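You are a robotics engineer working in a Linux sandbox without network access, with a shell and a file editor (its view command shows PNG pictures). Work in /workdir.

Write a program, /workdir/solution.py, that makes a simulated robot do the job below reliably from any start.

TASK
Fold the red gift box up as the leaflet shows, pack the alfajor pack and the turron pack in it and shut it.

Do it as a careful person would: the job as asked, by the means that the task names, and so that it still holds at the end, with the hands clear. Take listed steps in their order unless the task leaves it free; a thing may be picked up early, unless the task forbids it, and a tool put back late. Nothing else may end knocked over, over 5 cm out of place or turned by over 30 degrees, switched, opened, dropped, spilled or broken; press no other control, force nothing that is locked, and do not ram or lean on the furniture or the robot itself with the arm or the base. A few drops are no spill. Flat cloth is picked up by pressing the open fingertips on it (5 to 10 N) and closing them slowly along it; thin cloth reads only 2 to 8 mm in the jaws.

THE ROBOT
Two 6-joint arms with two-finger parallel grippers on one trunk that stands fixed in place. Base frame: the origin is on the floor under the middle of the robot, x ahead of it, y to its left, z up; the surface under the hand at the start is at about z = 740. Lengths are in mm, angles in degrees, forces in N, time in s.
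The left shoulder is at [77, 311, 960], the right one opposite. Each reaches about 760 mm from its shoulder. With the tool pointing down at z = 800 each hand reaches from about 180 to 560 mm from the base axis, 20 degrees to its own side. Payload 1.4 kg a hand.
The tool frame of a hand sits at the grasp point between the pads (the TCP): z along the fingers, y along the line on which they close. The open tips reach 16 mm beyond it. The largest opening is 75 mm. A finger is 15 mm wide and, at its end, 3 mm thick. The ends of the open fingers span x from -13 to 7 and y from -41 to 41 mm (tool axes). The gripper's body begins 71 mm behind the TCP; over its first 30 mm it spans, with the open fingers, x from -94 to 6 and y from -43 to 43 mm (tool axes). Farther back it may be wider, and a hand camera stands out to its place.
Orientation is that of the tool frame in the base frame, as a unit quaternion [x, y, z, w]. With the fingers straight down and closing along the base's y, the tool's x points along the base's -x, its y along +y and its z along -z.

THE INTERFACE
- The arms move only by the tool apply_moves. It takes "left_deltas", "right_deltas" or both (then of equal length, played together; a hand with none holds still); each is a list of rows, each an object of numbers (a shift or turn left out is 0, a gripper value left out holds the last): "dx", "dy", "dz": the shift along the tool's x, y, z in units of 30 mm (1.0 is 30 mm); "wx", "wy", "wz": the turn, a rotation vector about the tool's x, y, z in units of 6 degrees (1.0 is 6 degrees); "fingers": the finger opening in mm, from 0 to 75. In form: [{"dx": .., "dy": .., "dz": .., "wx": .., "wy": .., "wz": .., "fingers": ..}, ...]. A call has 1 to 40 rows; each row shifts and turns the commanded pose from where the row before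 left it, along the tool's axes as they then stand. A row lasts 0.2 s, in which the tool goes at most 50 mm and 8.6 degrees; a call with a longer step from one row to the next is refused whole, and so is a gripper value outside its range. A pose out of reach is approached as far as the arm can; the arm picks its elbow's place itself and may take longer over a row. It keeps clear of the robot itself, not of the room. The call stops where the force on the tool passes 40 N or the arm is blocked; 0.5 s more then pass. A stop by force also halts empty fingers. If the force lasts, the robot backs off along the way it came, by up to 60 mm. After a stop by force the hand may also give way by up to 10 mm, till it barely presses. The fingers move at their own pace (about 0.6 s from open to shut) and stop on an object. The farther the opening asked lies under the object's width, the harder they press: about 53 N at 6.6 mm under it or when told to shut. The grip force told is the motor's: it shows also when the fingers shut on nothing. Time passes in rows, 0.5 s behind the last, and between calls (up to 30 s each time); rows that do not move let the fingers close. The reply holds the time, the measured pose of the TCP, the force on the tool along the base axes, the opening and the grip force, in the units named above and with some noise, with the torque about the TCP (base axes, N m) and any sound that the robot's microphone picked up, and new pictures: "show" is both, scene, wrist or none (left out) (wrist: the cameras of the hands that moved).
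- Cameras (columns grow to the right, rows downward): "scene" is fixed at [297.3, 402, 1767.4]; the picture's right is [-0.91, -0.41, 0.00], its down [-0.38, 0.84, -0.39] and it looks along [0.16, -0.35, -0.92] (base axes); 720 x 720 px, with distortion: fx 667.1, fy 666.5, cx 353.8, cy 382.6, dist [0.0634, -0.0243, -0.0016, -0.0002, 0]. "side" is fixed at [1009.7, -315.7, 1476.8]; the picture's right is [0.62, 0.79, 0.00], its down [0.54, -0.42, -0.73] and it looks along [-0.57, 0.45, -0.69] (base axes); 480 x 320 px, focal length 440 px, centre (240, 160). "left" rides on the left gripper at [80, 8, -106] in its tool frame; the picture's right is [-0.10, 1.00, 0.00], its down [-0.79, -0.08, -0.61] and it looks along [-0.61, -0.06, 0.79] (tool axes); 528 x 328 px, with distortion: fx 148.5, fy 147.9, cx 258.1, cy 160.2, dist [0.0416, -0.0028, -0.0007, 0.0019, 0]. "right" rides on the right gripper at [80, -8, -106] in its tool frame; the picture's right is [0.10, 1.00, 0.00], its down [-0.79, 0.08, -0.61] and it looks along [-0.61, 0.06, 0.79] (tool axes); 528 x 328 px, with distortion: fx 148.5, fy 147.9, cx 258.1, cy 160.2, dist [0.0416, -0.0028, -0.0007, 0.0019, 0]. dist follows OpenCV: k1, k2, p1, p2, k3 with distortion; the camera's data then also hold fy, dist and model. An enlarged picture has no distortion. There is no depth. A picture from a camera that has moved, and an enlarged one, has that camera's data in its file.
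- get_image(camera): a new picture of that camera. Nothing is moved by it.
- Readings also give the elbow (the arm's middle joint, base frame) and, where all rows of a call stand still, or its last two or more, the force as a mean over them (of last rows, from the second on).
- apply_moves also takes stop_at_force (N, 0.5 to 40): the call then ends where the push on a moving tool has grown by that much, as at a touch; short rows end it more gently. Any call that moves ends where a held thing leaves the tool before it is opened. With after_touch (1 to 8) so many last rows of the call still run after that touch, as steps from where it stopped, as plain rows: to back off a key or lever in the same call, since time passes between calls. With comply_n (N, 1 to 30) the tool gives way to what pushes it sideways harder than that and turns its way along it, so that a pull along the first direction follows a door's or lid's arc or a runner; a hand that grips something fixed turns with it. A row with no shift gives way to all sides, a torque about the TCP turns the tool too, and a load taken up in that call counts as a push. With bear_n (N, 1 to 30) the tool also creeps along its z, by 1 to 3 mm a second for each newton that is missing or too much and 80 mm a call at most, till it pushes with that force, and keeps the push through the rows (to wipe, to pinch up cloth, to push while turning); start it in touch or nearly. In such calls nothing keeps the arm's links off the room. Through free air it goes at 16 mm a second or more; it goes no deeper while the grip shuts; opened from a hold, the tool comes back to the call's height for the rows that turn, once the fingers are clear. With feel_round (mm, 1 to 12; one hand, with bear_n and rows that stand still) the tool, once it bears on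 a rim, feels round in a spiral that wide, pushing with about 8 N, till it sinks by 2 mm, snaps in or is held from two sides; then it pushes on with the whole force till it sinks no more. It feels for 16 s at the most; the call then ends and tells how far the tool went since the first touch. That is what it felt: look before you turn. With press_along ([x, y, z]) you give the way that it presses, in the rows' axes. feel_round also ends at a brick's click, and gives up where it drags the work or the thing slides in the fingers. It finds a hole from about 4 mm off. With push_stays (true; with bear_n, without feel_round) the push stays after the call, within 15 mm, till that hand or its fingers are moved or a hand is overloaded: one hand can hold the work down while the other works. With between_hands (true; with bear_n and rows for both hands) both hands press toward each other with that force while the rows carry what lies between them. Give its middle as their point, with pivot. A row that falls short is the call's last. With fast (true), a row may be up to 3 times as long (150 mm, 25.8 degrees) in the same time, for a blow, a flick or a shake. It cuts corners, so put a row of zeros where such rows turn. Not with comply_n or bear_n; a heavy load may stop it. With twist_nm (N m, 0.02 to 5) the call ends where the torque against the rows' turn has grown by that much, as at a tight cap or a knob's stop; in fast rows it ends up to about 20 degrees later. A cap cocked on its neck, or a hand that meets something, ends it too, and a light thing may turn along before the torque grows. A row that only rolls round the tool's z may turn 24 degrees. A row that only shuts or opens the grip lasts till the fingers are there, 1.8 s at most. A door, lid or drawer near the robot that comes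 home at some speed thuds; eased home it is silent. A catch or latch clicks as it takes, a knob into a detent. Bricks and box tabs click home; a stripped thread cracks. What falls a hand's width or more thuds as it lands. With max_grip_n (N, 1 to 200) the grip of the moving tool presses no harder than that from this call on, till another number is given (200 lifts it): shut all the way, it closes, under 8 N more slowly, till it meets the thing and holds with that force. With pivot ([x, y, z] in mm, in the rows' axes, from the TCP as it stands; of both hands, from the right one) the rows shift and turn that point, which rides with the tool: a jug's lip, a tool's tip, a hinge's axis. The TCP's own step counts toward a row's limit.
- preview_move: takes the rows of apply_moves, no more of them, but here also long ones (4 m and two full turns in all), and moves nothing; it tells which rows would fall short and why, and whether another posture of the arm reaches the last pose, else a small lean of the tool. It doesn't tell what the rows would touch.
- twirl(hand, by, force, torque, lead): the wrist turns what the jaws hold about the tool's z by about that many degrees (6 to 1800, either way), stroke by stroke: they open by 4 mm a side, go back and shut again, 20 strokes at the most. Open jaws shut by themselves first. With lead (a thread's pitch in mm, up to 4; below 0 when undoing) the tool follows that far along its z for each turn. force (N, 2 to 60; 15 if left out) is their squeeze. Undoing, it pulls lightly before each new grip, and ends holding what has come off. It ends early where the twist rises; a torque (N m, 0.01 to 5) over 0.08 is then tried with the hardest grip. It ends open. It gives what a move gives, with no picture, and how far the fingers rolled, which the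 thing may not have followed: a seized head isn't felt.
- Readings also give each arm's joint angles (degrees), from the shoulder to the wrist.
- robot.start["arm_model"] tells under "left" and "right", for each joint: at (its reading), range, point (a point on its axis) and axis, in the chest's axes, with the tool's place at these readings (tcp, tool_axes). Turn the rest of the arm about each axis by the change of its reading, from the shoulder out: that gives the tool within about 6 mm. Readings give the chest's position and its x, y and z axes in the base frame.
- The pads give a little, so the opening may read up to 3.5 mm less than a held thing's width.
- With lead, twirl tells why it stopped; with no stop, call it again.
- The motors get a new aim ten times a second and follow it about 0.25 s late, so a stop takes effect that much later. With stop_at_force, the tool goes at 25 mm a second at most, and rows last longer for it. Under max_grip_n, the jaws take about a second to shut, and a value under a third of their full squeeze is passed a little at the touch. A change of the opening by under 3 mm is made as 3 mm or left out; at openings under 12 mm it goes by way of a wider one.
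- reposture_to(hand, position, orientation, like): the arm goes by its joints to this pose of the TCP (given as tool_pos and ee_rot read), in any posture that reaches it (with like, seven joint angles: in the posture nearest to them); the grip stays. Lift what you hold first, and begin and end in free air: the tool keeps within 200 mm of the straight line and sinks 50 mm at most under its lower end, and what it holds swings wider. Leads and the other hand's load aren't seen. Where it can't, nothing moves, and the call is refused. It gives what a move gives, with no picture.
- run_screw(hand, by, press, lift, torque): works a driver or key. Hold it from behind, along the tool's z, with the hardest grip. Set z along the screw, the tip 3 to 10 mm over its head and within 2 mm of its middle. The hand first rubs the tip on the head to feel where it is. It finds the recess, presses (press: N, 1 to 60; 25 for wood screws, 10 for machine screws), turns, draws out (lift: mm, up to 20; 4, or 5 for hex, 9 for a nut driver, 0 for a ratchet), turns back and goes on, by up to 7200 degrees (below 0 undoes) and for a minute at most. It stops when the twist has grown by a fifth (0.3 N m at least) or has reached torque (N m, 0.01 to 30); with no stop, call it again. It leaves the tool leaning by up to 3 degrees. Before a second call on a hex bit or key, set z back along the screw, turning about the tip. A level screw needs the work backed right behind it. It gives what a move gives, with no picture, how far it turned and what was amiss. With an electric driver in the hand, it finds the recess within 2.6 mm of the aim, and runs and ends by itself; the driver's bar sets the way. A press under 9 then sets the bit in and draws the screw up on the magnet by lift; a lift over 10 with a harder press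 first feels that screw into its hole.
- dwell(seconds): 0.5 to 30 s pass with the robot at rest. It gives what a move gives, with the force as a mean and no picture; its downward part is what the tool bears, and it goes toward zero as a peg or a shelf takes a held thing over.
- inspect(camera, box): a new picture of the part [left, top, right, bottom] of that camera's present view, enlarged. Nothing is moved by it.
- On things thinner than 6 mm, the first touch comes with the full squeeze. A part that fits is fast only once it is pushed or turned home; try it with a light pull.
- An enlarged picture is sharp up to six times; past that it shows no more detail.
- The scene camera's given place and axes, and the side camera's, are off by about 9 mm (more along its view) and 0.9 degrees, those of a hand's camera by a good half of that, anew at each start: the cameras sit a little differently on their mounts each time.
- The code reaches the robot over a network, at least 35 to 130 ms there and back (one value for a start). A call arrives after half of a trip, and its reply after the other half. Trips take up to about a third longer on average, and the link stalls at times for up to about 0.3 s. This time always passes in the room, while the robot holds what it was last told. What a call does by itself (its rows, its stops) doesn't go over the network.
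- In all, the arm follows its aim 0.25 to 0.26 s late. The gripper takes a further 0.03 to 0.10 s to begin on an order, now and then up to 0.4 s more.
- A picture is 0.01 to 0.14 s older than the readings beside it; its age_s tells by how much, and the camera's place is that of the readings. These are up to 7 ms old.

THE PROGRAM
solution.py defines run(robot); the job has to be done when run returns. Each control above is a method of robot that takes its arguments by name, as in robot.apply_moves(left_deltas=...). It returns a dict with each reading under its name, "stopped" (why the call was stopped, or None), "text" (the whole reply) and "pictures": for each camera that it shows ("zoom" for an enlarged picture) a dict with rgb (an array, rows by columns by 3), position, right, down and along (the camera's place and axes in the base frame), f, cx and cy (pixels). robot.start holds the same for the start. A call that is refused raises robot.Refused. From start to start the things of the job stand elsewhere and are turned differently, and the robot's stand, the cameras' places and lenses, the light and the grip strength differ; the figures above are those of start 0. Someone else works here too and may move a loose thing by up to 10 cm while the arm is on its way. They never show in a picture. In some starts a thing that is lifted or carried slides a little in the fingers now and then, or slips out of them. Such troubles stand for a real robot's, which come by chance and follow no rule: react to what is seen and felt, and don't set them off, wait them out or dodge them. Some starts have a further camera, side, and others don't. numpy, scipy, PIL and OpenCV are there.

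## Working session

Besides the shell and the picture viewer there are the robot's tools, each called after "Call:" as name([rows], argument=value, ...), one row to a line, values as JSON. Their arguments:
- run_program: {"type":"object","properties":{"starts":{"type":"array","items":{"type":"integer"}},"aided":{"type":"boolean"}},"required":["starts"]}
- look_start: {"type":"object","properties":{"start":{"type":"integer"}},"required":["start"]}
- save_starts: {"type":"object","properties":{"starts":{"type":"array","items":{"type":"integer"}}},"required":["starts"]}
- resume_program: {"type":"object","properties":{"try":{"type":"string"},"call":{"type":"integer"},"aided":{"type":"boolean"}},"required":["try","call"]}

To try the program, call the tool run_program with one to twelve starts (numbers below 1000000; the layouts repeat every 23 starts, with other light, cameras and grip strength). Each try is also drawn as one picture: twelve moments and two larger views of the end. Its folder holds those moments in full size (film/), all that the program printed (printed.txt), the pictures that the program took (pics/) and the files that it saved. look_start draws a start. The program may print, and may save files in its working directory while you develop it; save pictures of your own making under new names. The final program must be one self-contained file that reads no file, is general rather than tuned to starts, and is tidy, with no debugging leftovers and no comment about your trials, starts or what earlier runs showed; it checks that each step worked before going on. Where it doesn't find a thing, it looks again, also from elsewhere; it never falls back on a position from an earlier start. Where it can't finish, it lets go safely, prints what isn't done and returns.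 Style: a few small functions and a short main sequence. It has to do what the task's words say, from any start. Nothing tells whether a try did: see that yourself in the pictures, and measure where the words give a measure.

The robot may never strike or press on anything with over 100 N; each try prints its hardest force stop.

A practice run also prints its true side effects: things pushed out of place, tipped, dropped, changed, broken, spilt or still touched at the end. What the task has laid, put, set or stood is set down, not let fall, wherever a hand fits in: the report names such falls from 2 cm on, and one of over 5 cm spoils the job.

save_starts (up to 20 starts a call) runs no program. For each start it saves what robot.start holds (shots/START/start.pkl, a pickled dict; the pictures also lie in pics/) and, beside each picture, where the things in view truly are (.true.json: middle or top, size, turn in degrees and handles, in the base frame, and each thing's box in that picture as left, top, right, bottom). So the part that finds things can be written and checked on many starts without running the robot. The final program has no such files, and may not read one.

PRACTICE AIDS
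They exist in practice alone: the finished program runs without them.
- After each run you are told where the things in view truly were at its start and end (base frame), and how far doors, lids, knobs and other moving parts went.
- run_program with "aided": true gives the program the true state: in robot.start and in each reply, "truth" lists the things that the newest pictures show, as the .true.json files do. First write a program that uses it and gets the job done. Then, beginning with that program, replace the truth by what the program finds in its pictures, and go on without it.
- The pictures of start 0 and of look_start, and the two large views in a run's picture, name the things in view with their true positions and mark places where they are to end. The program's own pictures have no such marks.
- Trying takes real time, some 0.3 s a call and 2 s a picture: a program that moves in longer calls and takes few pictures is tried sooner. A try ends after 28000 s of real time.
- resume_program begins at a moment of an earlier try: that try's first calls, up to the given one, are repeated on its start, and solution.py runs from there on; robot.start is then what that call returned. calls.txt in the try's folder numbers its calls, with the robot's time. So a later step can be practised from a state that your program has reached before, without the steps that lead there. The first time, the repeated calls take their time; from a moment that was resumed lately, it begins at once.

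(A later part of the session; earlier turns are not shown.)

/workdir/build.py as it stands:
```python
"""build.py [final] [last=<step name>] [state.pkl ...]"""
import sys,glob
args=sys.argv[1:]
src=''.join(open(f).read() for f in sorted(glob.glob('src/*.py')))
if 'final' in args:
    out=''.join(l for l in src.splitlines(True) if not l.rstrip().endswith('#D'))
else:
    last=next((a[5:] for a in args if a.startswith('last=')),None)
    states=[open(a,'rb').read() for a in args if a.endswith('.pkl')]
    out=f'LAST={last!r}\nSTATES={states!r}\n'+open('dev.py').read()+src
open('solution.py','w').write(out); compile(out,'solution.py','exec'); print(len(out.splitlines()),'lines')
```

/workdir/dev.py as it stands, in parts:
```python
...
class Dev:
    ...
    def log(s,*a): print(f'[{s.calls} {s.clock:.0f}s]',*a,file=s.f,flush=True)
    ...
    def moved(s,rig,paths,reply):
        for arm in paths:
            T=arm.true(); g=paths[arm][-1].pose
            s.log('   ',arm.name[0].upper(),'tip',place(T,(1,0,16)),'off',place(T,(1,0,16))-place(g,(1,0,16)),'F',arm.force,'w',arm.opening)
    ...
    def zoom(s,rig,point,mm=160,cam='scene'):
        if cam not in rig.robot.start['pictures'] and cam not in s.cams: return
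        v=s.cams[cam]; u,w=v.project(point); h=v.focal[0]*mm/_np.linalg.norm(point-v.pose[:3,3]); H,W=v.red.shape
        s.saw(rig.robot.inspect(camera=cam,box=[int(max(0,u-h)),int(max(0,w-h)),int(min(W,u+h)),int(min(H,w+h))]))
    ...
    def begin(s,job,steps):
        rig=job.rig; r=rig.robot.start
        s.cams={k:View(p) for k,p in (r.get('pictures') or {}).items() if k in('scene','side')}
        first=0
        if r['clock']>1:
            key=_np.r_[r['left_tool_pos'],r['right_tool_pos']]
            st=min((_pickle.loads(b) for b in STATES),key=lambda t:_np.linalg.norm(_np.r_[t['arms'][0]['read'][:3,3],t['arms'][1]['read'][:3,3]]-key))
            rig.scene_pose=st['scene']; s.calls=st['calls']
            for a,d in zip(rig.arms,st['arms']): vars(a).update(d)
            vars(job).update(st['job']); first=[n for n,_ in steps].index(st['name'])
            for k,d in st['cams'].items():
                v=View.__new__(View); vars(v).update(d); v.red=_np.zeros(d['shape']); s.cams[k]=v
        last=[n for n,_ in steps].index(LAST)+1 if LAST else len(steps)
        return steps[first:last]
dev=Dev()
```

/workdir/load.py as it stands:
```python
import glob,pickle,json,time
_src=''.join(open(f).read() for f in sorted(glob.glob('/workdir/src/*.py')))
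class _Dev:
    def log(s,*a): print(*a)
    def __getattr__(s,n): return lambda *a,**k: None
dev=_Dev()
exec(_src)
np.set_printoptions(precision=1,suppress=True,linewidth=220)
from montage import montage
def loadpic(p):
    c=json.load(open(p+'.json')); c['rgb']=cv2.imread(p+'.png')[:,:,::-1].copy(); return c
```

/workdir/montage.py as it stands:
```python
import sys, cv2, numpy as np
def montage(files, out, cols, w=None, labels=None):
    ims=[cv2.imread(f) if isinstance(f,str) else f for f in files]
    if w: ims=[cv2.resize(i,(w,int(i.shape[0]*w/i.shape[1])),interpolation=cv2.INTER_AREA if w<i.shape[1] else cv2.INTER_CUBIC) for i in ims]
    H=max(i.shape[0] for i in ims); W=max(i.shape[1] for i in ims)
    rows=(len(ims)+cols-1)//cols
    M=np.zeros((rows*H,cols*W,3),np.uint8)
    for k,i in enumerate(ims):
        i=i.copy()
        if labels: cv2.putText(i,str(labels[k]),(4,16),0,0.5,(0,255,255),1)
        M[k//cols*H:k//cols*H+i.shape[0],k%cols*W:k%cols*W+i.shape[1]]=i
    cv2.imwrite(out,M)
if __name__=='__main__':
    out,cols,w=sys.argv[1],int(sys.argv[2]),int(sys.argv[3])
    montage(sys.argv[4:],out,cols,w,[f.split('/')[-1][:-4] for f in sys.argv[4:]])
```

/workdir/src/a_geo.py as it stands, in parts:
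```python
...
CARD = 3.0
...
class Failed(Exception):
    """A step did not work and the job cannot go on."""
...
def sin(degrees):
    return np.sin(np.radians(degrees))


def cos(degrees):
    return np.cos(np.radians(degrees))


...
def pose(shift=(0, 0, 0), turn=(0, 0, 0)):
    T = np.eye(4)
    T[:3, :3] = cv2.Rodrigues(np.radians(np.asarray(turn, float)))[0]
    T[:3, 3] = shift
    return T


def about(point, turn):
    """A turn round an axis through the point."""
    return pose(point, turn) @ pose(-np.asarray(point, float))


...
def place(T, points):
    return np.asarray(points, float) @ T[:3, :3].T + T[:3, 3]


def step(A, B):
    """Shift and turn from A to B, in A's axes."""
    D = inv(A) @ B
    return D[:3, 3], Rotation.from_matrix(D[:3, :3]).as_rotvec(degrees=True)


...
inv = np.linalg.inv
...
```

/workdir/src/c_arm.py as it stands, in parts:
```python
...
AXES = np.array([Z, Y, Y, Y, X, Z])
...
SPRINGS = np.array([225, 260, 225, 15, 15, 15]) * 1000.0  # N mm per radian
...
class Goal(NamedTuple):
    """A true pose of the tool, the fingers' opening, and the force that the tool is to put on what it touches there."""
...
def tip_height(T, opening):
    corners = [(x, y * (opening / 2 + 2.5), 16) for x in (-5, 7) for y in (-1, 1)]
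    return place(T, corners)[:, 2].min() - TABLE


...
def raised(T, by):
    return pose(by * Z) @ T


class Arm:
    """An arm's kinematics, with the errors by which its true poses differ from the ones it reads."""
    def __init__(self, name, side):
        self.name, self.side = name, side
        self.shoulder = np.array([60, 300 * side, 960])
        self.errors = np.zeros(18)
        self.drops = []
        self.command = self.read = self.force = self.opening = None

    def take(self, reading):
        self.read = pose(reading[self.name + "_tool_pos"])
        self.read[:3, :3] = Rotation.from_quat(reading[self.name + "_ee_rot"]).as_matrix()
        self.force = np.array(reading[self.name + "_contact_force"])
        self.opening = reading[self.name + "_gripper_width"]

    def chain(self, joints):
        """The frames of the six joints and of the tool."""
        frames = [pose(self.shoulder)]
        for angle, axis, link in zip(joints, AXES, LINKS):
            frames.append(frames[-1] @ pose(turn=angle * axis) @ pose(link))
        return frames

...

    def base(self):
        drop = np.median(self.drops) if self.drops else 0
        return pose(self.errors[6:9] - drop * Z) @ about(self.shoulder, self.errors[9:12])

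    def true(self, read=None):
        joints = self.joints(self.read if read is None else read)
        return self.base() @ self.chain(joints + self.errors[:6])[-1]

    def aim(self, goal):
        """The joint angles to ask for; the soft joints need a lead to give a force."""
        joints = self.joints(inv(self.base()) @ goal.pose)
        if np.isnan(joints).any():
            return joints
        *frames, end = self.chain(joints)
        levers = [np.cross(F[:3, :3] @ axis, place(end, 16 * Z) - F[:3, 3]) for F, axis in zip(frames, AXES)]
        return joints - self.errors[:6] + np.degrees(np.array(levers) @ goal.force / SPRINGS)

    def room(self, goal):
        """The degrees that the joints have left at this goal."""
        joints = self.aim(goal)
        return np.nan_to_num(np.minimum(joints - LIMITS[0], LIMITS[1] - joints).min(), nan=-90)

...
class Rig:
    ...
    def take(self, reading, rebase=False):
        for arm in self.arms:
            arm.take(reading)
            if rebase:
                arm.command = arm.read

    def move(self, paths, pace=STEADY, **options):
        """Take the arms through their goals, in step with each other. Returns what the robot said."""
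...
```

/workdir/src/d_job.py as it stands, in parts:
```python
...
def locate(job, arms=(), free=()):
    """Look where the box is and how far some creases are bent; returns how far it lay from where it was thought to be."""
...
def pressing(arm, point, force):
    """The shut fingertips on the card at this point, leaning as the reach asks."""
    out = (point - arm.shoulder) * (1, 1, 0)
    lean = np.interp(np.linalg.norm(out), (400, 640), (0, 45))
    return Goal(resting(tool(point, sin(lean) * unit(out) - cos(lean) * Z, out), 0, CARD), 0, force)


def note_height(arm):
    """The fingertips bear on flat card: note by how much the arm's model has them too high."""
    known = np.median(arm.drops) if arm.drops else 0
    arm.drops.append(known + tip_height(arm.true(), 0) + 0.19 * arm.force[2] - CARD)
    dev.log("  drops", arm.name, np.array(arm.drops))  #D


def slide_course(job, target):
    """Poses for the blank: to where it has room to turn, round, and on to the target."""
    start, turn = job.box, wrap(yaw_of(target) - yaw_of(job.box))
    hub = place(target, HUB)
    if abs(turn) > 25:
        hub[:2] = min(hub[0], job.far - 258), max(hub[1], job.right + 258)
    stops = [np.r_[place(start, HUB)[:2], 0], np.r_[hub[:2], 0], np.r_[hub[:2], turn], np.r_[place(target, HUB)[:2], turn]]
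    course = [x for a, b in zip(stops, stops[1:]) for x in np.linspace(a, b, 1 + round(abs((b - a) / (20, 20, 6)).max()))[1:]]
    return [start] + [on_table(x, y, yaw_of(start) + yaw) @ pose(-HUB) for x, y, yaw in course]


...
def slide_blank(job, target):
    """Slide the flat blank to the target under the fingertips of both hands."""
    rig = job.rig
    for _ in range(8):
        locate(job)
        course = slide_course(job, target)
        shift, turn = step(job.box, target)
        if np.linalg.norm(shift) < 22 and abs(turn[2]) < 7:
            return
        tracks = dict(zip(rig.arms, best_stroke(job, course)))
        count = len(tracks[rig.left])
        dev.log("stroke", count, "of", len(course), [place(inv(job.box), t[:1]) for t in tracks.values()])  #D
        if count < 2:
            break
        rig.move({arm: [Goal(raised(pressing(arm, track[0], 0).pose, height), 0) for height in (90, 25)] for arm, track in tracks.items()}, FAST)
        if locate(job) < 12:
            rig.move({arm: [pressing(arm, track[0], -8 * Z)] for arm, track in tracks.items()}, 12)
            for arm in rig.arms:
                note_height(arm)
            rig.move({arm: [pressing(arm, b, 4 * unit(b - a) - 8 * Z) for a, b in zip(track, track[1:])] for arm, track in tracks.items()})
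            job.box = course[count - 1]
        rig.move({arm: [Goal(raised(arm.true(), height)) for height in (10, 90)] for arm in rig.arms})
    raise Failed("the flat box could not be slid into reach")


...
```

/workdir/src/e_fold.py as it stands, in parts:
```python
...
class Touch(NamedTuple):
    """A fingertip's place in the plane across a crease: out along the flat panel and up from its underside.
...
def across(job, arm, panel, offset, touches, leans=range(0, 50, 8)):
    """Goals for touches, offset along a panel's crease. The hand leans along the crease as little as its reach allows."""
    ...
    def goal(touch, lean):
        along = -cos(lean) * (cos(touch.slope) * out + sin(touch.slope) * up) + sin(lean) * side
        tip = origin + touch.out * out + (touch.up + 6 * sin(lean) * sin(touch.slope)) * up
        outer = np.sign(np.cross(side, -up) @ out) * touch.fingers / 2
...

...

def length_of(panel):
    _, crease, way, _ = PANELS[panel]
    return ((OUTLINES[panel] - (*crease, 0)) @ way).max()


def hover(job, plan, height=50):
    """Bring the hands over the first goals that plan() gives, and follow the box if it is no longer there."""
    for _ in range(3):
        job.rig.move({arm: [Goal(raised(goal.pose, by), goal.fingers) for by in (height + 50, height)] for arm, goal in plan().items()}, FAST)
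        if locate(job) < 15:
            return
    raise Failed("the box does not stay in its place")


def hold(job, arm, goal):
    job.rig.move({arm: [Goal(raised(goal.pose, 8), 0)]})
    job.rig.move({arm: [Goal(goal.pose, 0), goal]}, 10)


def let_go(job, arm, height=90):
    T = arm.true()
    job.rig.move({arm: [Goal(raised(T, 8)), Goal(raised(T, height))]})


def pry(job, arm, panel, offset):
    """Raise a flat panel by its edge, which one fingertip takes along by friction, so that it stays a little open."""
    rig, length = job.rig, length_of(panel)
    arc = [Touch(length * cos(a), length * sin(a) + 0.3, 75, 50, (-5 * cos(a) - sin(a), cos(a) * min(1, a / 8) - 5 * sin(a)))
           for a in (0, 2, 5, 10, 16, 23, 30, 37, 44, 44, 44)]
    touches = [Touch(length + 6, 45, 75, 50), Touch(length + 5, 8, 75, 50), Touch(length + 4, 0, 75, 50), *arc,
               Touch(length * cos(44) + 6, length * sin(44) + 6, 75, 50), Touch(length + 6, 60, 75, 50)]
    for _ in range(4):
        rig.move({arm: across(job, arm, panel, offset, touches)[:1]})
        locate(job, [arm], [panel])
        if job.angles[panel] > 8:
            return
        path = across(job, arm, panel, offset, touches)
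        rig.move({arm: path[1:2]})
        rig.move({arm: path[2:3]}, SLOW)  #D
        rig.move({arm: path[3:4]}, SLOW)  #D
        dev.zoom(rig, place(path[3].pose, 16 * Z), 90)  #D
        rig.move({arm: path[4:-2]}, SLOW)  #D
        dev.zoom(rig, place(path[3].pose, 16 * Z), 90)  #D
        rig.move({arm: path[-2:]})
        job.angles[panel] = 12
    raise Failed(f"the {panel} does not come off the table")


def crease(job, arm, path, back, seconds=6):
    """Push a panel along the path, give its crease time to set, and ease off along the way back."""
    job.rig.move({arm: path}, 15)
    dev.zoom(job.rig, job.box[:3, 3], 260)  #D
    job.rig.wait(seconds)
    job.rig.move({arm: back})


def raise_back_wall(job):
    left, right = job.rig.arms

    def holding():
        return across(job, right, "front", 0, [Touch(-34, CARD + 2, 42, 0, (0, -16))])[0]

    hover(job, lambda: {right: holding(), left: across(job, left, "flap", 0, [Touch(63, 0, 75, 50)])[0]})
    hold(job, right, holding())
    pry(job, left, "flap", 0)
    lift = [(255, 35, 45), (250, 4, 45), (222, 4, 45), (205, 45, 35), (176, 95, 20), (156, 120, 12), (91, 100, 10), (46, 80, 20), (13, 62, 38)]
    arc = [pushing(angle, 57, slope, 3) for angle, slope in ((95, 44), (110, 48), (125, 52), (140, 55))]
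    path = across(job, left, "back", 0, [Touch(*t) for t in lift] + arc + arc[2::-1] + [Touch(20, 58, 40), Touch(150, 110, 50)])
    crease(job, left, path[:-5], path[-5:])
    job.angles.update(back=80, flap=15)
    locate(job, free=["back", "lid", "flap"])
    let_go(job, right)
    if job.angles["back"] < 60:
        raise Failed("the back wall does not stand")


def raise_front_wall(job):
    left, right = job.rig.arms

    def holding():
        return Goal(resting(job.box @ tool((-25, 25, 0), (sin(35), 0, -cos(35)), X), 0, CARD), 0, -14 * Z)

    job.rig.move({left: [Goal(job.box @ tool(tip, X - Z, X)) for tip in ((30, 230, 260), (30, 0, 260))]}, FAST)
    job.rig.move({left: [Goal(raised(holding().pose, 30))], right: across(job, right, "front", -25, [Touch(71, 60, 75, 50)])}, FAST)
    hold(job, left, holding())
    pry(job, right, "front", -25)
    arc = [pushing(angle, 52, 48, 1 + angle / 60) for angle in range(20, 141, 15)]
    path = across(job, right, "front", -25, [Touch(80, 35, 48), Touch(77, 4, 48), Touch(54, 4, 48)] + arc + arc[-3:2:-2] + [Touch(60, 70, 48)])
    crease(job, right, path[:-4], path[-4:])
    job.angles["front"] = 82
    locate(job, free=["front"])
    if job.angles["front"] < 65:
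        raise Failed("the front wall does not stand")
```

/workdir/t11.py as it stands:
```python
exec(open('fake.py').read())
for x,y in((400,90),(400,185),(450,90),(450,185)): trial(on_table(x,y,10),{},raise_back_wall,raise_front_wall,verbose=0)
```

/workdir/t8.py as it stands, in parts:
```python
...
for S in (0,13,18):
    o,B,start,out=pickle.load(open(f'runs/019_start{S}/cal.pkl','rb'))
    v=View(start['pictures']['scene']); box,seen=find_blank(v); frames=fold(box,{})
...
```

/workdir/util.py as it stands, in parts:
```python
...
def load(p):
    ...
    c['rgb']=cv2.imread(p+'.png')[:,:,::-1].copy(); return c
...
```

```bash
cd /workdir; ls runs/021_start6 ; cut -c1-200 runs/021_start6/log.txt | tail -n +12
```

```text
calls.txt
film
film.png
log.txt
pics
printed.txt
solution.py
state_lay_out.pkl
state_learn_arms.pkl
state_raise_back_wall.pkl
state_survey.pkl
[8 7s]     truth ([442.0, 113.0, 741.0], -122.0, 0) {}
[9 9s]     L tip [418.4 162.9 845.5] off [ 1.2  0.1 -0.3] F [ 0.6  0.3 -1.1] w 75.1
[10 9s]     truth ([442.0, 113.0, 741.0], -122.0, 0) {}
[11 10s]     L tip [364.4  69.3 846.4] off [-1.2  0.5  0.9] F [-0.4  0.  -0.2] w 75.1
[12 10s]     truth ([442.0, 113.0, 741.0], -122.0, 0) {}
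[13 12s]     L tip [401.3  -8.4 843.8] off [-0.5  1.9 -1.3] F [ 1.2 -1.3 -0.3] w 75.1
[14 12s]     truth ([442.0, 113.0, 741.0], -122.0, 0) {}
[15 13s]     L tip [422.4  61.6 843.8] off [-1.1  0.1 -1.1] F [-0.8  0.   0.4] w 75.1
[16 13s]     truth ([442.0, 113.0, 741.0], -122.0, 0) {}
[17 15s]     L tip [230.  480.7 963.9] off [ 0.   0.7 -1.1] F [0.5 1.5 1.3] w 75.1
[18 15s]     truth ([442.0, 113.0, 741.0], -122.0, 0) {}
[18 15s]   scene fit [436. 100.] -124.0 [312, 312] {}
[18 15s] calibrated left [-1.8 -0.1  0.8 -2.4 -1.3 -1.7 -4.4  0.2  5.4  0.7 -0.1 -0.8 -3.2 -9.3  6.6 -0.3  0.1  0.1] [206, 205, 237, 222, 253, 255, 221]
[19 23s]     R tip [402.7   6.4 842.8] off [-0.8  0.2 -1.2] F [-2.6 -1.8 -1.2] w 75.1
[20 23s]     truth ([442.0, 113.0, 741.0], -122.0, 0) {}
[21 24s]     R tip [387.8 -93.2 844.4] off [-0.2  1.6 -2.8] F [0.6 1.1 0. ] w 75.1
[22 24s]     truth ([442.0, 113.0, 741.0], -122.0, 0) {}
[23 26s]     R tip [511.1 -39.1 846.3] off [-0.7 -1.  -0.2] F [-2.6 -1.1 -0.1] w 75.1
[24 26s]     truth ([442.0, 113.0, 741.0], -122.0, 0) {}
[25 27s]     R tip [439.7 -30.2 846.3] off [ 0.5 -0.1  0.5] F [1.4 0.9 0. ] w 75.1
[26 27s]     truth ([442.0, 113.0, 741.0], -122.0, 0) {}
[27 29s]     R tip [367.9  51.7 845.2] off [ 0.1  1.8 -0.4] F [-0.4 -0.7 -0.3] w 75.1
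[28 29s]     truth ([442.0, 113.0, 741.0], -122.0, 0) {}
[29 30s]     R tip [310.   69.8 844.8] off [-0.5  1.2 -0.3] F [ 0.7 -1.1  0.3] w 75.1
[30 30s]     truth ([442.0, 113.0, 741.0], -122.0, 0) {}
[31 32s]     R tip [362.6  17.2 843.8] off [-0.2  0.3 -1.1] F [-0.9  0.3 -0.3] w 75.1
[32 32s]     truth ([442.0, 113.0, 741.0], -122.0, 0) {}
[33 34s]     R tip [ 229.6 -479.1  964.4] off [-0.4  0.9 -0.6] F [ 0.8 -0.9  0.5] w 75.1
[34 34s]     truth ([442.0, 113.0, 741.0], -122.0, 0) {}
[34 34s]   scene fit [436. 100.] -124.0 [311, 311] {}
[34 34s] calibrated right [ -1.4   0.9  -0.5  -0.3  -0.5   1.2 -24.2  -1.2  -6.1  -0.4  -1.3  -0.6  -0.1   2.8 -13.1  -0.5   0.2   0.3] [216, 227, 222, 282, 229, 252, 170]
[34 34s] === state before lay_out call 34
[35 34s]     truth ([442.0, 113.0, 741.0], -122.0, 0) {}
[35 34s]   scene fit [436. 100.] -124.0 [312, 312] {}
[35 34s] stroke 14 of 27 [array([[-126.,    0.,    0.]]), array([[108., 190.,   0.]])]
[36 41s]     L tip [507.8 206.5 771.5] off [1.4 2.1 2.4] F [ 0.  -0.3  0.4] w 0.0
[36 41s]     R tip [534.1 -92.3 775.1] off [1.  3.5 4.9] F [1.  0.2 0.2] w 0.0
[37 41s]     truth ([442.0, 113.0, 741.0], -122.0, 0) {}
[37 41s]   scene fit [436.1 100. ] -124.0 [209, 209] {}
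[38 42s]     L tip [500.8 207.3 743.1] off [-5.6  2.8 -1. ] F [-2.3  0.8  9.6] w 0.0
[38 42s]     R tip [522.7 -97.7 740.9] off [-10.4  -2.   -4.3] F [-4.3 -1.4  9.4] w 0.0
[38 42s]   drops left [1.]
[38 42s]   drops right [-2.3]
[39 47s]     L tip [307.  244.7 742.5] off [ 9.4  4.2 -0.5] F [ 5.8  1.7 14.6] w 0.0
[39 47s]     R tip [557.4  87.  744.6] off [-1.  -2.4 -2.5] F [-3.7 -5.8 10.1] w 0.0
[40 49s]     L tip [303.6 245.8 832. ] off [-3.4  1.1 -0.5] F [ 0.3  0.  -1.3] w 0.0
[40 49s]     R tip [557.3  87.5 831.2] off [-0.1  0.5 -3.4] F [ 1.7  0.9 -0.9] w 0.0
[41 49s]     truth ([364.0, 144.0, 742.0], -73.0, 0) {}
[41 49s]   scene fit [359.4 134.4] -75.5 [162, 155] {}
[41 49s] stroke 16 of 16 [array([[-45., 267.,   0.]]), array([[116., -90.,   0.]])]
[42 51s]     L tip [604.3 249.1 774. ] off [-2.3  4.1  3.2] F [-2.3 -0.7  0. ] w 0.0
[42 51s]     R tip [304.8   1.3 767.7] off [ 3.4  1.8 -0.3] F [-0.1 -1.2 -0.2] w 0.0
[43 51s]     truth ([364.0, 144.0, 742.0], -73.0, 0) {}
[43 51s]   scene fit [359.3 133.8] -75.3 [229, 229] {}
[44 52s]     L tip [592.4 248.1 743.1] off [-14.2   3.2  -2.7] F [-3.8  0.5 17.5] w 0.0
[44 52s]     R tip [303.4   0.7 740.5] off [ 2.   1.2 -2.5] F [0.2 0.3 8.4] w 0.0
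[44 52s]   drops left [1.  1.8]
[44 52s]   drops right [-2.3 -3.2]
[45 57s]     L tip [314.8 344.4 743.6] off [ 5.4 -0.7  0.6] F [ 5.5  0.8 10.1] w 0.0
[45 57s]     R tip [525.7  23.7 744.2] off [-4.2  2.2 -1.9] F [-5.1 -3.9 10.8] w 0.0
[46 58s]     L tip [314.3 345.2 832.1] off [-0.5  0.8 -1.4] F [ 0.5 -0.3 -1.1] w 0.0
[46 58s]     R tip [525.8  25.5 831. ] off [ 0.1  1.8 -3.2] F [-1.1 -0.5 -0.8] w 0.0
[47 58s]     truth ([370.0, 99.0, 742.0], -3.0, 0) {}
[47 58s]   scene fit [362.9  89.1] -4.7 [158, 208] {}
[47 58s] stroke 4 of 4 [array([[-45., 267.,   0.]]), array([[116., -90.,   0.]])]
[48 60s]     L tip [338.7 359.8 768.3] off [-1.4  0.9  0.3] F [-0.8  0.6  0. ] w 0.0
[48 60s]     R tip [472.3  -9.5 770.7] off [1.3 0.6 0.7] F [-0.7 -1.2  1.3] w 0.0
[49 60s]     truth ([370.0, 99.0, 742.0], -3.0, 0) {}
[49 60s]   scene fit [362.7  89.2] -4.8 [200, 200] {}
[50 62s]     L tip [341.4 360.2 743.5] off [1.3 1.3 0.5] F [ 0.   0.9 12.7] w 0.0
[50 62s]     R tip [463.8 -15.7 742.5] off [-7.3 -5.6 -2.5] F [-1.4 -0.8 11.9] w 0.0
[50 62s]   drops left [1.  1.8 4.3]
[50 62s]   drops right [-2.3 -3.2 -2.8]
[51 64s]     L tip [321.9 352.2 742.1] off [12.6  7.1 -0.9] F [ 6.6  3.7 19.4] w 0.0
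[51 64s]     R tip [520.   14.3 743.3] off [-9.9 -7.2 -2.9] F [-7.2 -6.9 17.7] w 0.0
[52 65s]     L tip [322.3 353.8 830.7] off [ 0.4  1.6 -1.3] F [ 1.6 -0.1 -0.7] w 0.0
[52 65s]     R tip [518.6  14.9 831.3] off [-1.4  0.5 -1.9] F [0.4 1.4 0.6] w 0.0
[53 65s]     truth ([403.0, 103.0, 742.0], 8.0, 0) {}
[53 65s]   scene fit [396.2  92.2] 5.8 [232, 232] {}
[53 65s] === state before raise_back_wall call 53
[54 67s]     R tip [398.1  68.8 793.9] off [-0.7  1.5 -1.1] F [ 0.3 -0.2  0.8] w 0.0
[54 67s]     L tip [369.  369.9 798.1] off [1.  1.3 1.6] F [ 0.9 -0.3  0.1] w 49.6
[55 67s]     truth ([403.0, 103.0, 742.0], 8.0, 0) {}
[55 67s]   scene fit [396.   92.3] 5.8 [248, 248] {}
[56 68s]     R tip [398.4  69.  752.2] off [-0.2  1.6 -0.8] F [-0.7 -0.5  0.8] w 0.0
[57 70s]     R tip [396.6  66.6 739.2] off [-2.  -0.8 -5.8] F [-0.7  0.  16.7] w 0.0
[58 71s]     L tip [368.6 370.  793. ] off [0.6 0.9 1.5] F [-0.2  0.6 -0.2] w 49.6
[59 71s]     truth ([403.0, 103.0, 741.0], 8.0, 0) {}
[59 71s]   scene fit [396.1  92.2] 5.8 [251, 251] {'flap': 4}
[60 71s]     truth ([403.0, 103.0, 741.0], 8.0, 0) {}
[60 71s]   hand fit [395.5  94.2] 5.7 128 {'flap': 1}
[61 73s]     L tip [368.4 372.4 755.3] off [0.4 2.3 0.8] F [0.2 0.5 0.4] w 49.6
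[62 74s]     L tip [368.  371.3 747.9] off [-0.   2.2  1.5] F [0.4 1.1 6.7] w 49.6
[63 75s]     L tip [367.6 363.1 748.8] off [-0.8 -2.   2. ] F [0.  3.4 6. ] w 50.0
[64 75s]     truth ([403.0, 103.0, 741.0], 8.0, 0) {}
[65 78s]     L tip [368.7 358.4 782.2] off [-1.4  9.4 -4.5] F [0.1 6.2 0. ] w 50.3
[66 78s]     truth ([403.0, 103.0, 741.0], 8.0, 0) {'back wall': 4.1, 'lid': 5.3, 'tuck flap': 1.4}
[67 79s]     L tip [366.9 373.9 804.9] off [-1.   2.9 -1.6] F [ 0.9  0.4 -0.6] w 49.6
[68 80s]     L tip [367.4 373.  792.7] off [-0.5  2.   1.3] F [-0.6  0.1  0.9] w 49.6
[69 80s]     truth ([403.0, 103.0, 741.0], 8.0, 0) {'tuck flap': 1.1}
[69 80s]   scene fit [396.   92.1] 5.8 [249, 249] {'flap': 7}
[70 80s]     truth ([403.0, 103.0, 741.0], 8.0, 0) {'tuck flap': 1.1}
[70 80s]   hand fit [395.6  94.4] 5.7 132 {'flap': 2}
[71 81s]     L tip [366.6 372.1 755.1] off [-1.5  1.8  0.6] F [ 0.  -0.4 -0.3] w 49.6
[72 82s]     L tip [367.9 370.9 748. ] off [-0.3  1.6  1.6] F [-0.5  1.3  4.1] w 49.6
[73 84s]     L tip [367.9 362.9 749.1] off [-0.8 -2.4  2.4] F [-0.7  3.6  1.1] w 50.0
[74 84s]     truth ([403.0, 103.0, 741.0], 8.0, 0) {'tuck flap': 1.1}
[75 87s]     L tip [368.3 358.2 782.5] off [-1.9  9.  -4.2] F [-1.1  6.4 -0.4] w 50.3
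[76 87s]     truth ([403.0, 103.0, 741.0], 8.0, 0) {'back wall': 4.3, 'lid': 5.5, 'tuck flap': 1.2}
[77 88s]     L tip [366.  373.5 805.2] off [-2.   2.2 -1.3] F [-0.1 -0.1  0.6] w 49.6
[78 89s]     L tip [366.7 372.8 791.9] off [-1.4  1.5  0.4] F [ 0.6 -0.1  0.4] w 49.6
[79 89s]     truth ([403.0, 103.0, 741.0], 8.0, 0) {'tuck flap': 1.0}
[79 89s]   scene fit [396.1  92. ] 5.8 [249, 249] {'flap': 7}
[80 89s]     truth ([403.0, 103.0, 741.0], 8.0, 0) {'tuck flap': 1.0}
[80 89s]   hand fit [395.7  94.2] 5.7 144 {'flap': 2}
[81 90s]     L tip [366.8 372.2 755.5] off [-1.4  2.2  1. ] F [ 0.4 -0.5 -0.1] w 49.6
[82 91s]     L tip [368.2 371.2 747.9] off [-0.   2.2  1.4] F [0.6 1.6 7.1] w 49.6
[83 92s]     L tip [368.  362.8 748.8] off [-0.6 -2.3  2. ] F [-0.9  4.6  6.3] w 50.0
[84 92s]     truth ([403.0, 103.0, 741.0], 8.0, 0) {'tuck flap': 1.0}
[85 95s]     L tip [369.2 358.2 783.5] off [-1.1  9.2 -3.2] F [-0.4  6.1  0.5] w 50.3
[86 95s]     truth ([403.0, 103.0, 741.0], 8.0, 0) {'back wall': 4.4, 'lid': 5.6, 'tuck flap': 1.3}
[87 96s]     L tip [368.1 372.7 806.1] off [ 0.   1.7 -0.4] F [ 0.3 -0.6 -0.4] w 49.6
[88 97s]     L tip [368.4 372.5 792.7] off [0.4 1.4 1.2] F [ 0.7 -0.9 -0.5] w 49.6
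[89 97s]     truth ([403.0, 103.0, 741.0], 8.0, 0) {'tuck flap': 1.1}
[89 97s]   scene fit [396.1  91.8] 5.8 [250, 250] {'flap': 7}
[90 97s]     truth ([403.0, 103.0, 741.0], 8.0, 0) {'tuck flap': 1.1}
[90 97s]   hand fit [395.5  94. ] 5.6 144 {'flap': 2}
[91 99s]     L tip [367.9 371.4 755.8] off [-0.3  1.5  1.3] F [ 0.2 -0.5  0.4] w 49.6
[92 100s]     L tip [368.2 370.9 748.1] off [-0.1  2.   1.7] F [-0.9 -0.7  2.1] w 49.6
[93 101s]     L tip [368.3 362.4 749.1] off [-0.4 -2.5  2.3] F [0.5 5.9 6.6] w 50.0
[94 101s]     truth ([403.0, 103.0, 741.0], 8.0, 0) {'tuck flap': 1.0}
[95 104s]     L tip [369.  358.  782.5] off [-1.3  9.1 -4.1] F [-1.4  5.8  0.3] w 50.3
[96 104s]     truth ([403.0, 103.0, 741.0], 8.0, 0) {'back wall': 4.3, 'lid': 5.5, 'tuck flap': 1.2}
[97 105s]     L tip [366.9 372.5 805.5] off [-1.2  1.6 -1. ] F [ 0.5  0.7 -0.7] w 49.6
[97 105s] FAILED raise_back_wall the flap does not come off the table
```

```bash
cd /workdir && ls runs/021_start6/pics | tr '\n' ' ' | cut -c1-900; python3 - <<'E'
from montage import montage
import glob
P=sorted(glob.glob('runs/021_start6/pics/*.png'))
z=[p for p in P if 'zoom' in p][:2]; l=[p for p in P if 'left' in p][-1:]; s=[p for p in P if 'scene' in p]
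montage(z+l+[s[1]],'v/a.png',4,400)
E
```

```text
000_left.json 000_left.png 000_right.json 000_right.png 000_scene.json 000_scene.png 000_side.json 000_side.png 002_scene.json 002_scene.png 004_left.json 004_left.png 006_left.json 006_left.png 009_left.json 009_left.png 011_left.json 011_left.png 013_left.json 013_left.png 015_left.json 015_left.png 018_left.json 018_left.png 020_scene.json 020_scene.png 023_right.json 023_right.png 025_right.json 025_right.png 027_right.json 027_right.png 029_right.json 029_right.png 032_right.json 032_right.png 034_right.json 034_right.png 036_right.json 036_right.png 039_scene.json 039_scene.png 040_scene.json 040_scene.png 042_scene.json 042_scene.png 047_scene.json 047_scene.png 049_scene.json 049_scene.png 054_scene.json 054_scene.png 056_scene.json 056_scene.png 061_scene.json 061_scene.png 063_scene.json 063_scene.png 067_scene.json 067_scene.png 068_left.json 068_left.png 072_zoom.json 072_zoo
```

View /workdir/v/a.png

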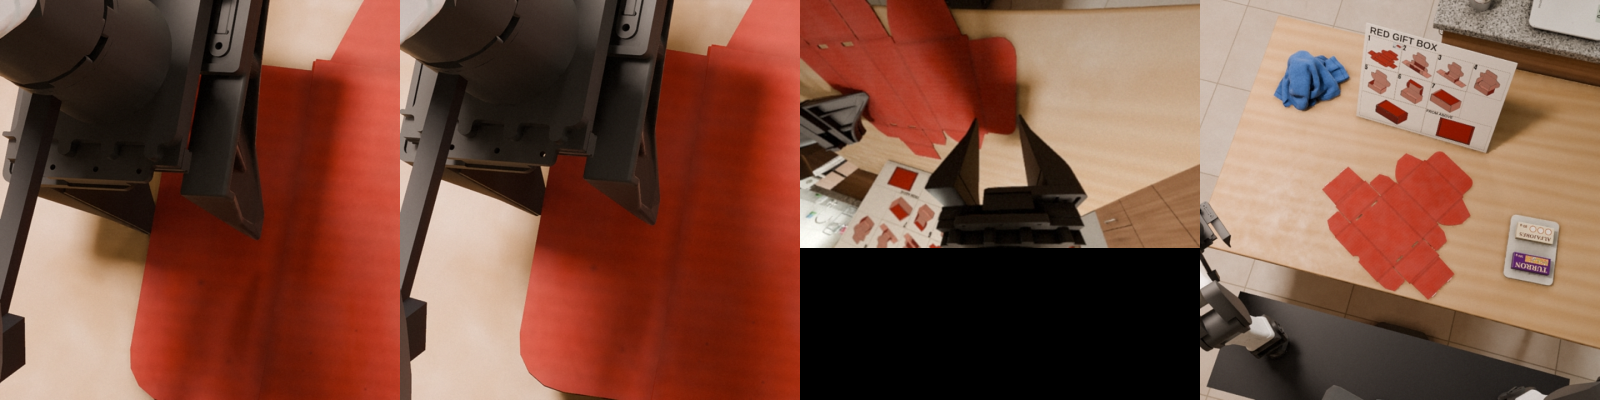

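```bash
cd /workdir
python3 - <<'E'
s=open('src/c_arm.py').read()
a=s.index('    def base(self):'); b=s.index('    def room(self')
s=s[:a]+'''    def base(self):
        return pose(self.errors[6:9] - self.drop * Z) @ about(self.shoulder, self.errors[9:12])

    def give(self, joints, force):
        """How far the soft joints give to a force on the fingertips."""
        *frames, end = self.chain(joints)
        levers = [np.cross(F[:3, :3] @ axis, place(end, 16 * Z) - F[:3, 3]) for F, axis in zip(frames, AXES)]
        return np.degrees(np.array(levers) @ force / SPRINGS)

    def true(self, read=None, force=np.zeros(3)):
        """Where the tool truly is; a quarter of what gives to a force does not show in the readings."""
        joints = self.joints(self.read if read is None else read) + self.errors[:6]
        return self.base() @ self.chain(joints + self.give(joints, force) / 4)[-1]

    def aim(self, goal):
        """The joint angles to ask for, with the lead that the goal's force needs."""
        joints = self.joints(inv(self.base()) @ goal.pose)
        return joints if np.isnan(joints).any() else joints - self.errors[:6] + self.give(joints, goal.force)

'''+s[b:]
s=s.replace("self.drops = []","self.drop = 0")
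open('src/c_arm.py','w').write(s)

s=open('src/d_job.py').read()
a=s.index('def note_height'); b=s.index('def slide_course')
s=s[:a]+'''def press(job, goals, height=CARD):
    """Set the fingertips down on something this high and press; the touch tells how far off each arm's height is."""
    job.rig.move({arm: [Goal(raised(goal.pose, 6), goal.fingers)] for arm, goal in goals.items()})
    job.rig.move({arm: [Goal(goal.pose), goal] for arm, goal in goals.items()}, 10)
    for arm in goals:
        arm.drop += tip_height(arm.true(force=arm.force), arm.opening) - height
        dev.log("  drop", arm.name, round(arm.drop, 1))  #D


'''+s[b:]
s=s.replace('''            rig.move({arm: [pressing(arm, track[0], -8 * Z)] for arm, track in tracks.items()}, 12)
            for arm in rig.arms:
                note_height(arm)
''','''            press(job, {arm: pressing(arm, track[0], -8 * Z) for arm, track in tracks.items()})
''')
open('src/d_job.py','w').write(s)

s=open('src/e_fold.py').read()
a=s.index('def length_of'); b=s.index('def hover'); s=s[:a]+s[b:]
a=s.index('def hold('); b=s.index('def let_go'); s=s[:a]+s[b:]
a=s.index('def pry('); b=s.index('def crease(')
s=s[:a]+'''def pry(job, arm, panel, offset, length, angle):
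    """Raise the flat card by its edge, which one fingertip takes along by friction, so that it stays a little open."""
    def on_edge(a, out=0, push=6):
        lift = min(a / 2, 100 / length)
        return Touch((length + out) * cos(a), (length + out) * sin(a) + 0.3, 75, 50,
                     (-push * cos(a) - lift * sin(a), lift * cos(a) - push * sin(a)))

    above = Touch(length + 6, 40, 75, 50)
    arc = [on_edge(a) for a in (0, 1, 2.5, *np.arange(5, angle + 1, 5), angle, angle)]
    touches = [above, Touch(length + 6, 0.6, 75, 50, (0, -5)), on_edge(0, 5, 0), *arc, on_edge(angle, 8, 0), above._replace(up=length * sin(angle))]
    for _ in range(3):
        job.rig.move({arm: across(job, arm, panel, offset, touches)[:1]})
        locate(job, [arm])
        path = across(job, arm, panel, offset, touches)
        press(job, {arm: path[1]}, 0)
        job.rig.move({arm: path[2:-2]}, 8)
        missed = abs(step(path[-3].pose, arm.true(force=arm.force))[0][1])
        dev.log("  missed", round(missed, 1))  #D
        dev.zoom(job.rig, job.box[:3, 3], 300)  #D
        job.rig.move({arm: path[-2:]})
        dev.zoom(job.rig, job.box[:3, 3], 300)  #D
        if missed < 8:
            return
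    raise Failed(f"the {panel} wall does not come off the table")


'''+s[b:]
s=s.replace('hold(job, right, holding())','press(job, {right: holding()})').replace('hold(job, left, holding())','press(job, {left: holding()})')
s=s.replace('pry(job, left, "flap", 0)','pry(job, left, "back", 0, 237.4, 30)').replace('pry(job, right, "front", -25)','pry(job, right, "front", -25, 65, 45)')
s=s.replace("lift = [(255, 35, 45), (250, 4, 45), (222, 4, 45),","lift = [(265, 60, 45), (255, 4, 45), (222, 4, 45),")
open('src/e_fold.py','w').write(s)
s=open('dev.py').read()
s=s.replace("T=arm.true(); g","T=arm.true(force=arm.force); g").replace("        if T:\n","        if T and any(abs(t.get('now',0))>0.9 for t in T.values()):\n")
s=s.replace("for a,d in zip(rig.arms,st['arms']): vars(a).update(d)","for a,d in zip(rig.arms,st['arms']):\n                vars(a).update(d)\n                if 'drops' in d: a.drop=_np.median(a.__dict__.pop('drops') or [0])")
open('dev.py','w').write(s)
E
python3 t11.py; python3 build.py runs/021_start6/state_raise_back_wall.pkl
```

```text
FAILED the back wall does not come off the table
[400.  90.] room,wristx,gripx,wristgap,gripgap,bodyz [ 14.9 278.4 161.6 470.  269.9  -2.5] at [ 1  1  1 17 17  3] t=33
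FAILED the back wall does not come off the table
[400. 185.] room,wristx,gripx,wristgap,gripgap,bodyz [ 13.6 272.5 156.8 479.3 271.9 -10.4] at [ 1  1  1 17 17  3] t=34
FAILED the back wall does not come off the table
[450.  90.] room,wristx,gripx,wristgap,gripgap,bodyz [ 14.4 283.6 166.8 466.6 268.9  -5.3] at [ 1  1  1 17 17  3] t=33
FAILED the back wall does not come off the table
[450. 185.] room,wristx,gripx,wristgap,gripgap,bodyz [ 13.  276.9 161.4 486.9 272.8 -11.9] at [ 1  1  1 17 17  3] t=34
846 lines
```

Call:
resume_program(try="021_start6", call=52, aided=true)

```text
start 6: the program ran to its end; ended at 103 s after 31 calls; force stops 0; side effects: sweet box is still touched; picture: runs/022_start6/film.png
truly, at the start (base frame, mm): red gift box middle [442.0, 113.0, 741.0], turned -122.0 degrees; alfajor pack middle [537.0, -306.0, 758.0], turned 93.0 degrees; red gift box inside top [445.0, 111.0, 743.0], turned -122.0 degrees; turron pack middle [447.0, -311.0, 758.0], turned 93.0 degrees; red gift box left front ear middle [427.0, 260.0, 741.0], turned to -0.0 degrees (shut 90.0, open 0.0); sweets board middle [492.0, -308.0, 744.0], turned 93.0 degrees; red gift box front wall middle [365.0, 161.0, 741.0], turned to 0.0 degrees (shut 90.0, open 0.0); red gift box left inner wall middle [546.0, 281.0, 741.0], turned to 0.0 degrees (shut 90.0, open 0.0); red gift box left wall top middle [528.0, 251.0, 741.0], turned to 0.0 degrees (shut 90.0, open 0.0); red gift box left outer wall middle [509.0, 220.0, 741.0], turned to -0.0 degrees (shut 90.0, open 0.0)
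truly, at the end (base frame, mm): red gift box middle [403.0, 103.0, 741.0], turned 8.0 degrees; alfajor pack middle [537.0, -306.0, 758.0], turned 93.0 degrees; red gift box inside top [402.0, 107.0, 743.0], turned 8.0 degrees; turron pack middle [447.0, -311.0, 758.0], turned 93.0 degrees; red gift box front wall middle [416.0, 13.0, 742.0], turned to 0.1 degrees (shut 90.0, open 0.0); red gift box back wall middle [390.0, 194.0, 742.0], turned to 0.5 degrees (shut 90.0, open 0.0); red gift box left front ear middle [300.0, -2.0, 742.0], turned to 0.1 degrees (shut 90.0, open 0.0); red gift box left outer wall middle [278.0, 86.0, 742.0], turned to 0.0 degrees (shut 90.0, open 0.0); red gift box right front ear middle [531.0, 30.0, 742.0], turned to 0.0 degrees (shut 90.0, open 0.0); red gift box right outer wall middle [528.0, 121.0, 742.0], turned to 0.0 degrees (shut 90.0, open 0.0); red gift box tuck flap middle [366.0, 368.0, 742.0], turned to 1.0 degrees (shut 90.0, open 0.0); red gift box left wall top middle [243.0, 81.0, 742.0], turned to -0.0 degrees (shut 90.0, open 0.0); red gift box right wall top middle [563.0, 126.0, 742.0], turned to -0.1 degrees (shut 90.0, open 0.0); red gift box left back ear middle [275.0, 176.0, 742.0], turned to 0.2 degrees (shut 90.0, open 0.0); red gift box right back ear middle [505.0, 209.0, 742.0], turned to 0.2 degrees (shut 90.0, open 0.0); red gift box lid middle [378.0, 283.0, 742.0], turned to -0.7 degrees (shut 90.0, open 0.0)
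truly, parts that move: red gift box left front ear turns from 90 (shut) to 0 (open) degrees: -0 at the start, -0 to 0.1 on the way, 0.1 at the end; red gift box front wall turns from 90 (shut) to 0 (open) degrees: 0 at the start, 0 to 0.3 on the way, 0.1 at the end; red gift box left inner wall turns from 90 (shut) to 0 (open) degrees: 0 at the start, -0.1 to 0 on the way, -0.1 at the end; red gift box left wall top turns from 90 (shut) to 0 (open) degrees: 0 at the start, 0 to 0.3 on the way, -0 at the end; red gift box left outer wall turns from 90 (shut) to 0 (open) degrees: -0 at the start, -0 to -0 on the way, 0 at the end; red gift box right outer wall turns from 90 (shut) to 0 (open) degrees: -0 at the start, -0.1 to 0.1 on the way, 0 at the end; red gift box right front ear turns from 90 (shut) to 0 (open) degrees: -0 at the start, -0.1 to 0.2 on the way, 0 at the end; red gift box back wall turns from 90 (shut) to 0 (open) degrees: -0 at the start, -0.1 to 0.5 on the way, 0.5 at the end
Stopped while raise_back_wall: the back wall does not come off the table. Not done: raise_back_wall, raise_front_wall.
```

```bash
cd /workdir; d=$(ls -d runs/* | tail -1); echo $d; cut -c1-200 $d/log.txt; head -3 $d/calls.txt; tail -2 $d/calls.txt
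```

```text
runs/022_start6
[53 0s] === state before raise_back_wall call 53
[54 67s]     R tip [397.9  68.7 795.4] off [-0.9  1.4  0.4] F [-0.3  1.   1.2] w 0.0
[54 67s]     L tip [367.9 369.9 797.8] off [-0.1  1.4  1.3] F [-1.3 -0.1  0.4] w 49.6
[55 67s]   scene fit [396.1  92.3] 5.8 [248, 248] {}
[56 68s]     R tip [397.9  69.2 749.7] off [-0.6  1.8 -1.3] F [-0.8 -0.7  1.1] w 0.0
[57 70s]     R tip [397.4  72.4 749.7] off [-1.2  5.   4.7] F [-0.7  0.7 16.2] w 0.0
[57 70s]   drop right 1.9
[58 71s]     L tip [368.  371.4 788.3] off [0.1 2.3 1.8] F [-0.2  1.3  0.2] w 49.6
[59 71s]   scene fit [396.1  92.3] 5.8 [247, 247] {}
[60 71s]   hand fit [395.2  94.2] 5.7 131 {}
[61 73s]     L tip [367.2 372.3 754. ] off [-0.4  1.2  1. ] F [-0.2 -0.5  0.2] w 49.6
[62 74s]     L tip [367.3 372.3 749.2] off [-0.3  1.2  2.1] F [0.3 0.1 9.1] w 49.6
[62 74s]   drop left 4.0
[63 79s]     L tip [371.2 322.  864.4] off [ -0.1 -11.4  -1.1] F [ 0.3  0.2 -0.2] w 49.6
[63 79s]   missed 9.8
[65 81s]     L tip [366.6 371.7 865.1] off [-1.   0.7 -0.1] F [-0.8  0.5  0.2] w 49.6
[67 82s]     L tip [365.9 371.3 787.3] off [-1.6  0.3  0.9] F [-0.3  0.   1.3] w 49.6
[68 82s]   scene fit [396.1  92.2] 5.8 [249, 249] {}
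[69 82s]   hand fit [394.9  94.5] 5.6 84 {}
[70 84s]     L tip [365.7 371.9 754. ] off [-1.8  0.5  1. ] F [-0.4 -0.8  0.5] w 49.6
[71 85s]     L tip [368.3 372.7 747. ] off [ 0.8  1.3 -0.1] F [1.9 0.  6.5] w 49.6
[71 85s]   drop left 3.9
[72 90s]     L tip [368.2 321.9 865.3] off [ -3.1 -11.9  -0.2] F [-0.8  0.4  0.5] w 49.6
[72 90s]   missed 10.2
[73 90s]     truth ([403.0, 103.0, 741.0], 8.0, 0) {'tuck flap': 1.0}
[74 92s]     L tip [367.1 372.6 866.1] off [-0.4  1.2  0.9] F [0.4 0.4 0.1] w 49.6
[75 92s]     truth ([403.0, 103.0, 741.0], 8.0, 0) {'tuck flap': 1.0}
[76 93s]     L tip [365.9 372.7 787.5] off [-1.6  1.2  1.1] F [-0.1  0.7  0.2] w 49.6
[77 93s]     truth ([403.0, 103.0, 741.0], 8.0, 0) {'tuck flap': 1.0}
[77 93s]   scene fit [396.1  92.1] 5.8 [248, 248] {}
[78 93s]     truth ([403.0, 103.0, 741.0], 8.0, 0) {'tuck flap': 1.0}
[78 93s]   hand fit [395.1  93.6] 5.6 80 {}
[79 95s]     L tip [364.9 370.4 754.2] off [-3.  -0.2  1.2] F [-0.5 -0.7  0.4] w 49.6
[80 96s]     L tip [366.4 370.1 746.9] off [-1.5 -0.5 -0.2] F [ 0.3 -1.2  5.2] w 49.6
[80 96s]   drop left 3.7
[81 101s]     L tip [370.7 319.9 864.1] off [ -0.9 -13.1  -1.3] F [ 0.4 -0.1 -0.3] w 49.6
[81 101s]   missed 11.2
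[82 101s]     truth ([403.0, 103.0, 741.0], 8.0, 0) {'tuck flap': 1.0}
[83 103s]     L tip [364.3 369.  864.5] off [-3.6 -1.6 -0.6] F [-1.6 -0.3  0.5] w 49.6
[84 103s]     truth ([403.0, 103.0, 741.0], 8.0, 0) {'tuck flap': 1.0}
[84 103s] FAILED raise_back_wall the back wall does not come off the table
1 1.4 s apply_moves
2 1.5 s get_image
3 4.0 s apply_moves
82 102.6 s apply_moves
83 102.7 s inspect
```

```bash
cd /workdir && cat > t12.py <<'E'
exec(open('load.py').read())
np.set_printoptions(precision=3)
A=[];b=[]
for S in (0,13,18):
    o,B,start,out=pickle.load(open(f'runs/019_start{S}/cal.pkl','rb'))
    for (h,k,r,_),(h2,k2,r2,_) in zip(out,out[1:]):
        if k!='touch': continue
        arm=Arm(h,1 if h=='left' else -1); v=[]
        for x in (r,r2):
            arm.take(x); q=arm.joints(arm.read); *fr,end=arm.chain(q)
            J=np.array([np.cross(F[:3,:3]@a,place(end,16*Z)-F[:3,3]) for F,a in zip(fr,AXES)])
            c=J[:,2]*(J@arm.force); v.append([tip_height(arm.read,0),c[1]+c[2],c[3:].sum(),arm.force[2]])
        d=np.subtract(v[1],v[0]); A.append(d[1:3]); b.append(-d[0]); print(S,h,d.round(1),end=' | ')
A=np.array(A);b=np.array(b); x=np.linalg.lstsq(A,b,rcond=None)[0]; print('\nK flex Nm/rad',1/x/1000,'res',(A@x-b).std(), 'only big',1/np.linalg.lstsq(A[:,:1],b,rcond=None)[0]/1000)
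E
python3 t12.py
```

```text
0 left [     -2.  1241368.    62774.4       7.1] | 0 left [     -1.8 1918395.8   12903.9      13.3] | 0 left [     -1.8 2231875.4    -201.4       9.6] | 0 left [     -1.9 1760485.1    5253.7       8.4] | 0 right [     -2.  2995455.    53355.3       7.6] | 0 right [     -2.  3247911.6    6139.6       9.8] | 0 right [    -1.7 956478.6  53469.1      4.8] | 0 right [    -1.9 650191.7  89193.9      5.4] | 13 left [     -1.5 1870778.6   12793.8      10.8] | 13 left [     -2.3 1747911.7   55647.4       8.1] | 13 left [     -2.2 1987208.7   12587.1      12.5] | 13 left [     -1.3 2104494.2  -25923.5       7.6] | 13 right [     -1.8 1849144.9    8674.9       9.5] | 13 right [     -1.9 1466666.3   18156.5       8.9] | 13 right [     -1.9 1876376.4    9682.       11.3] | 13 right [    -1.2 524079.3  18434.8      3.3] | 18 left [     -2.2 2201320.8   11164.1      13.2] | 18 left [     -1.7 1245741.1   18586.2      10. ] | 18 left [     -1.7 1786558.2   15170.9       9.3] | 18 left [     -1.9 2027723.    14172.5       8.2] | 18 right [     -2.1 2157330.5   26120.3       8.3] | 18 right [     -1.8 1559781.5   74264.4       6.2] | 18 right [     -2.5 1809385.3  -23773.9       7. ] | 18 right [     -1.6 2176366.6  114639.2       6. ] | 
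K flex Nm/rad [1165.393  144.107] res 0.5141916599879294 only big [1062.512]
```

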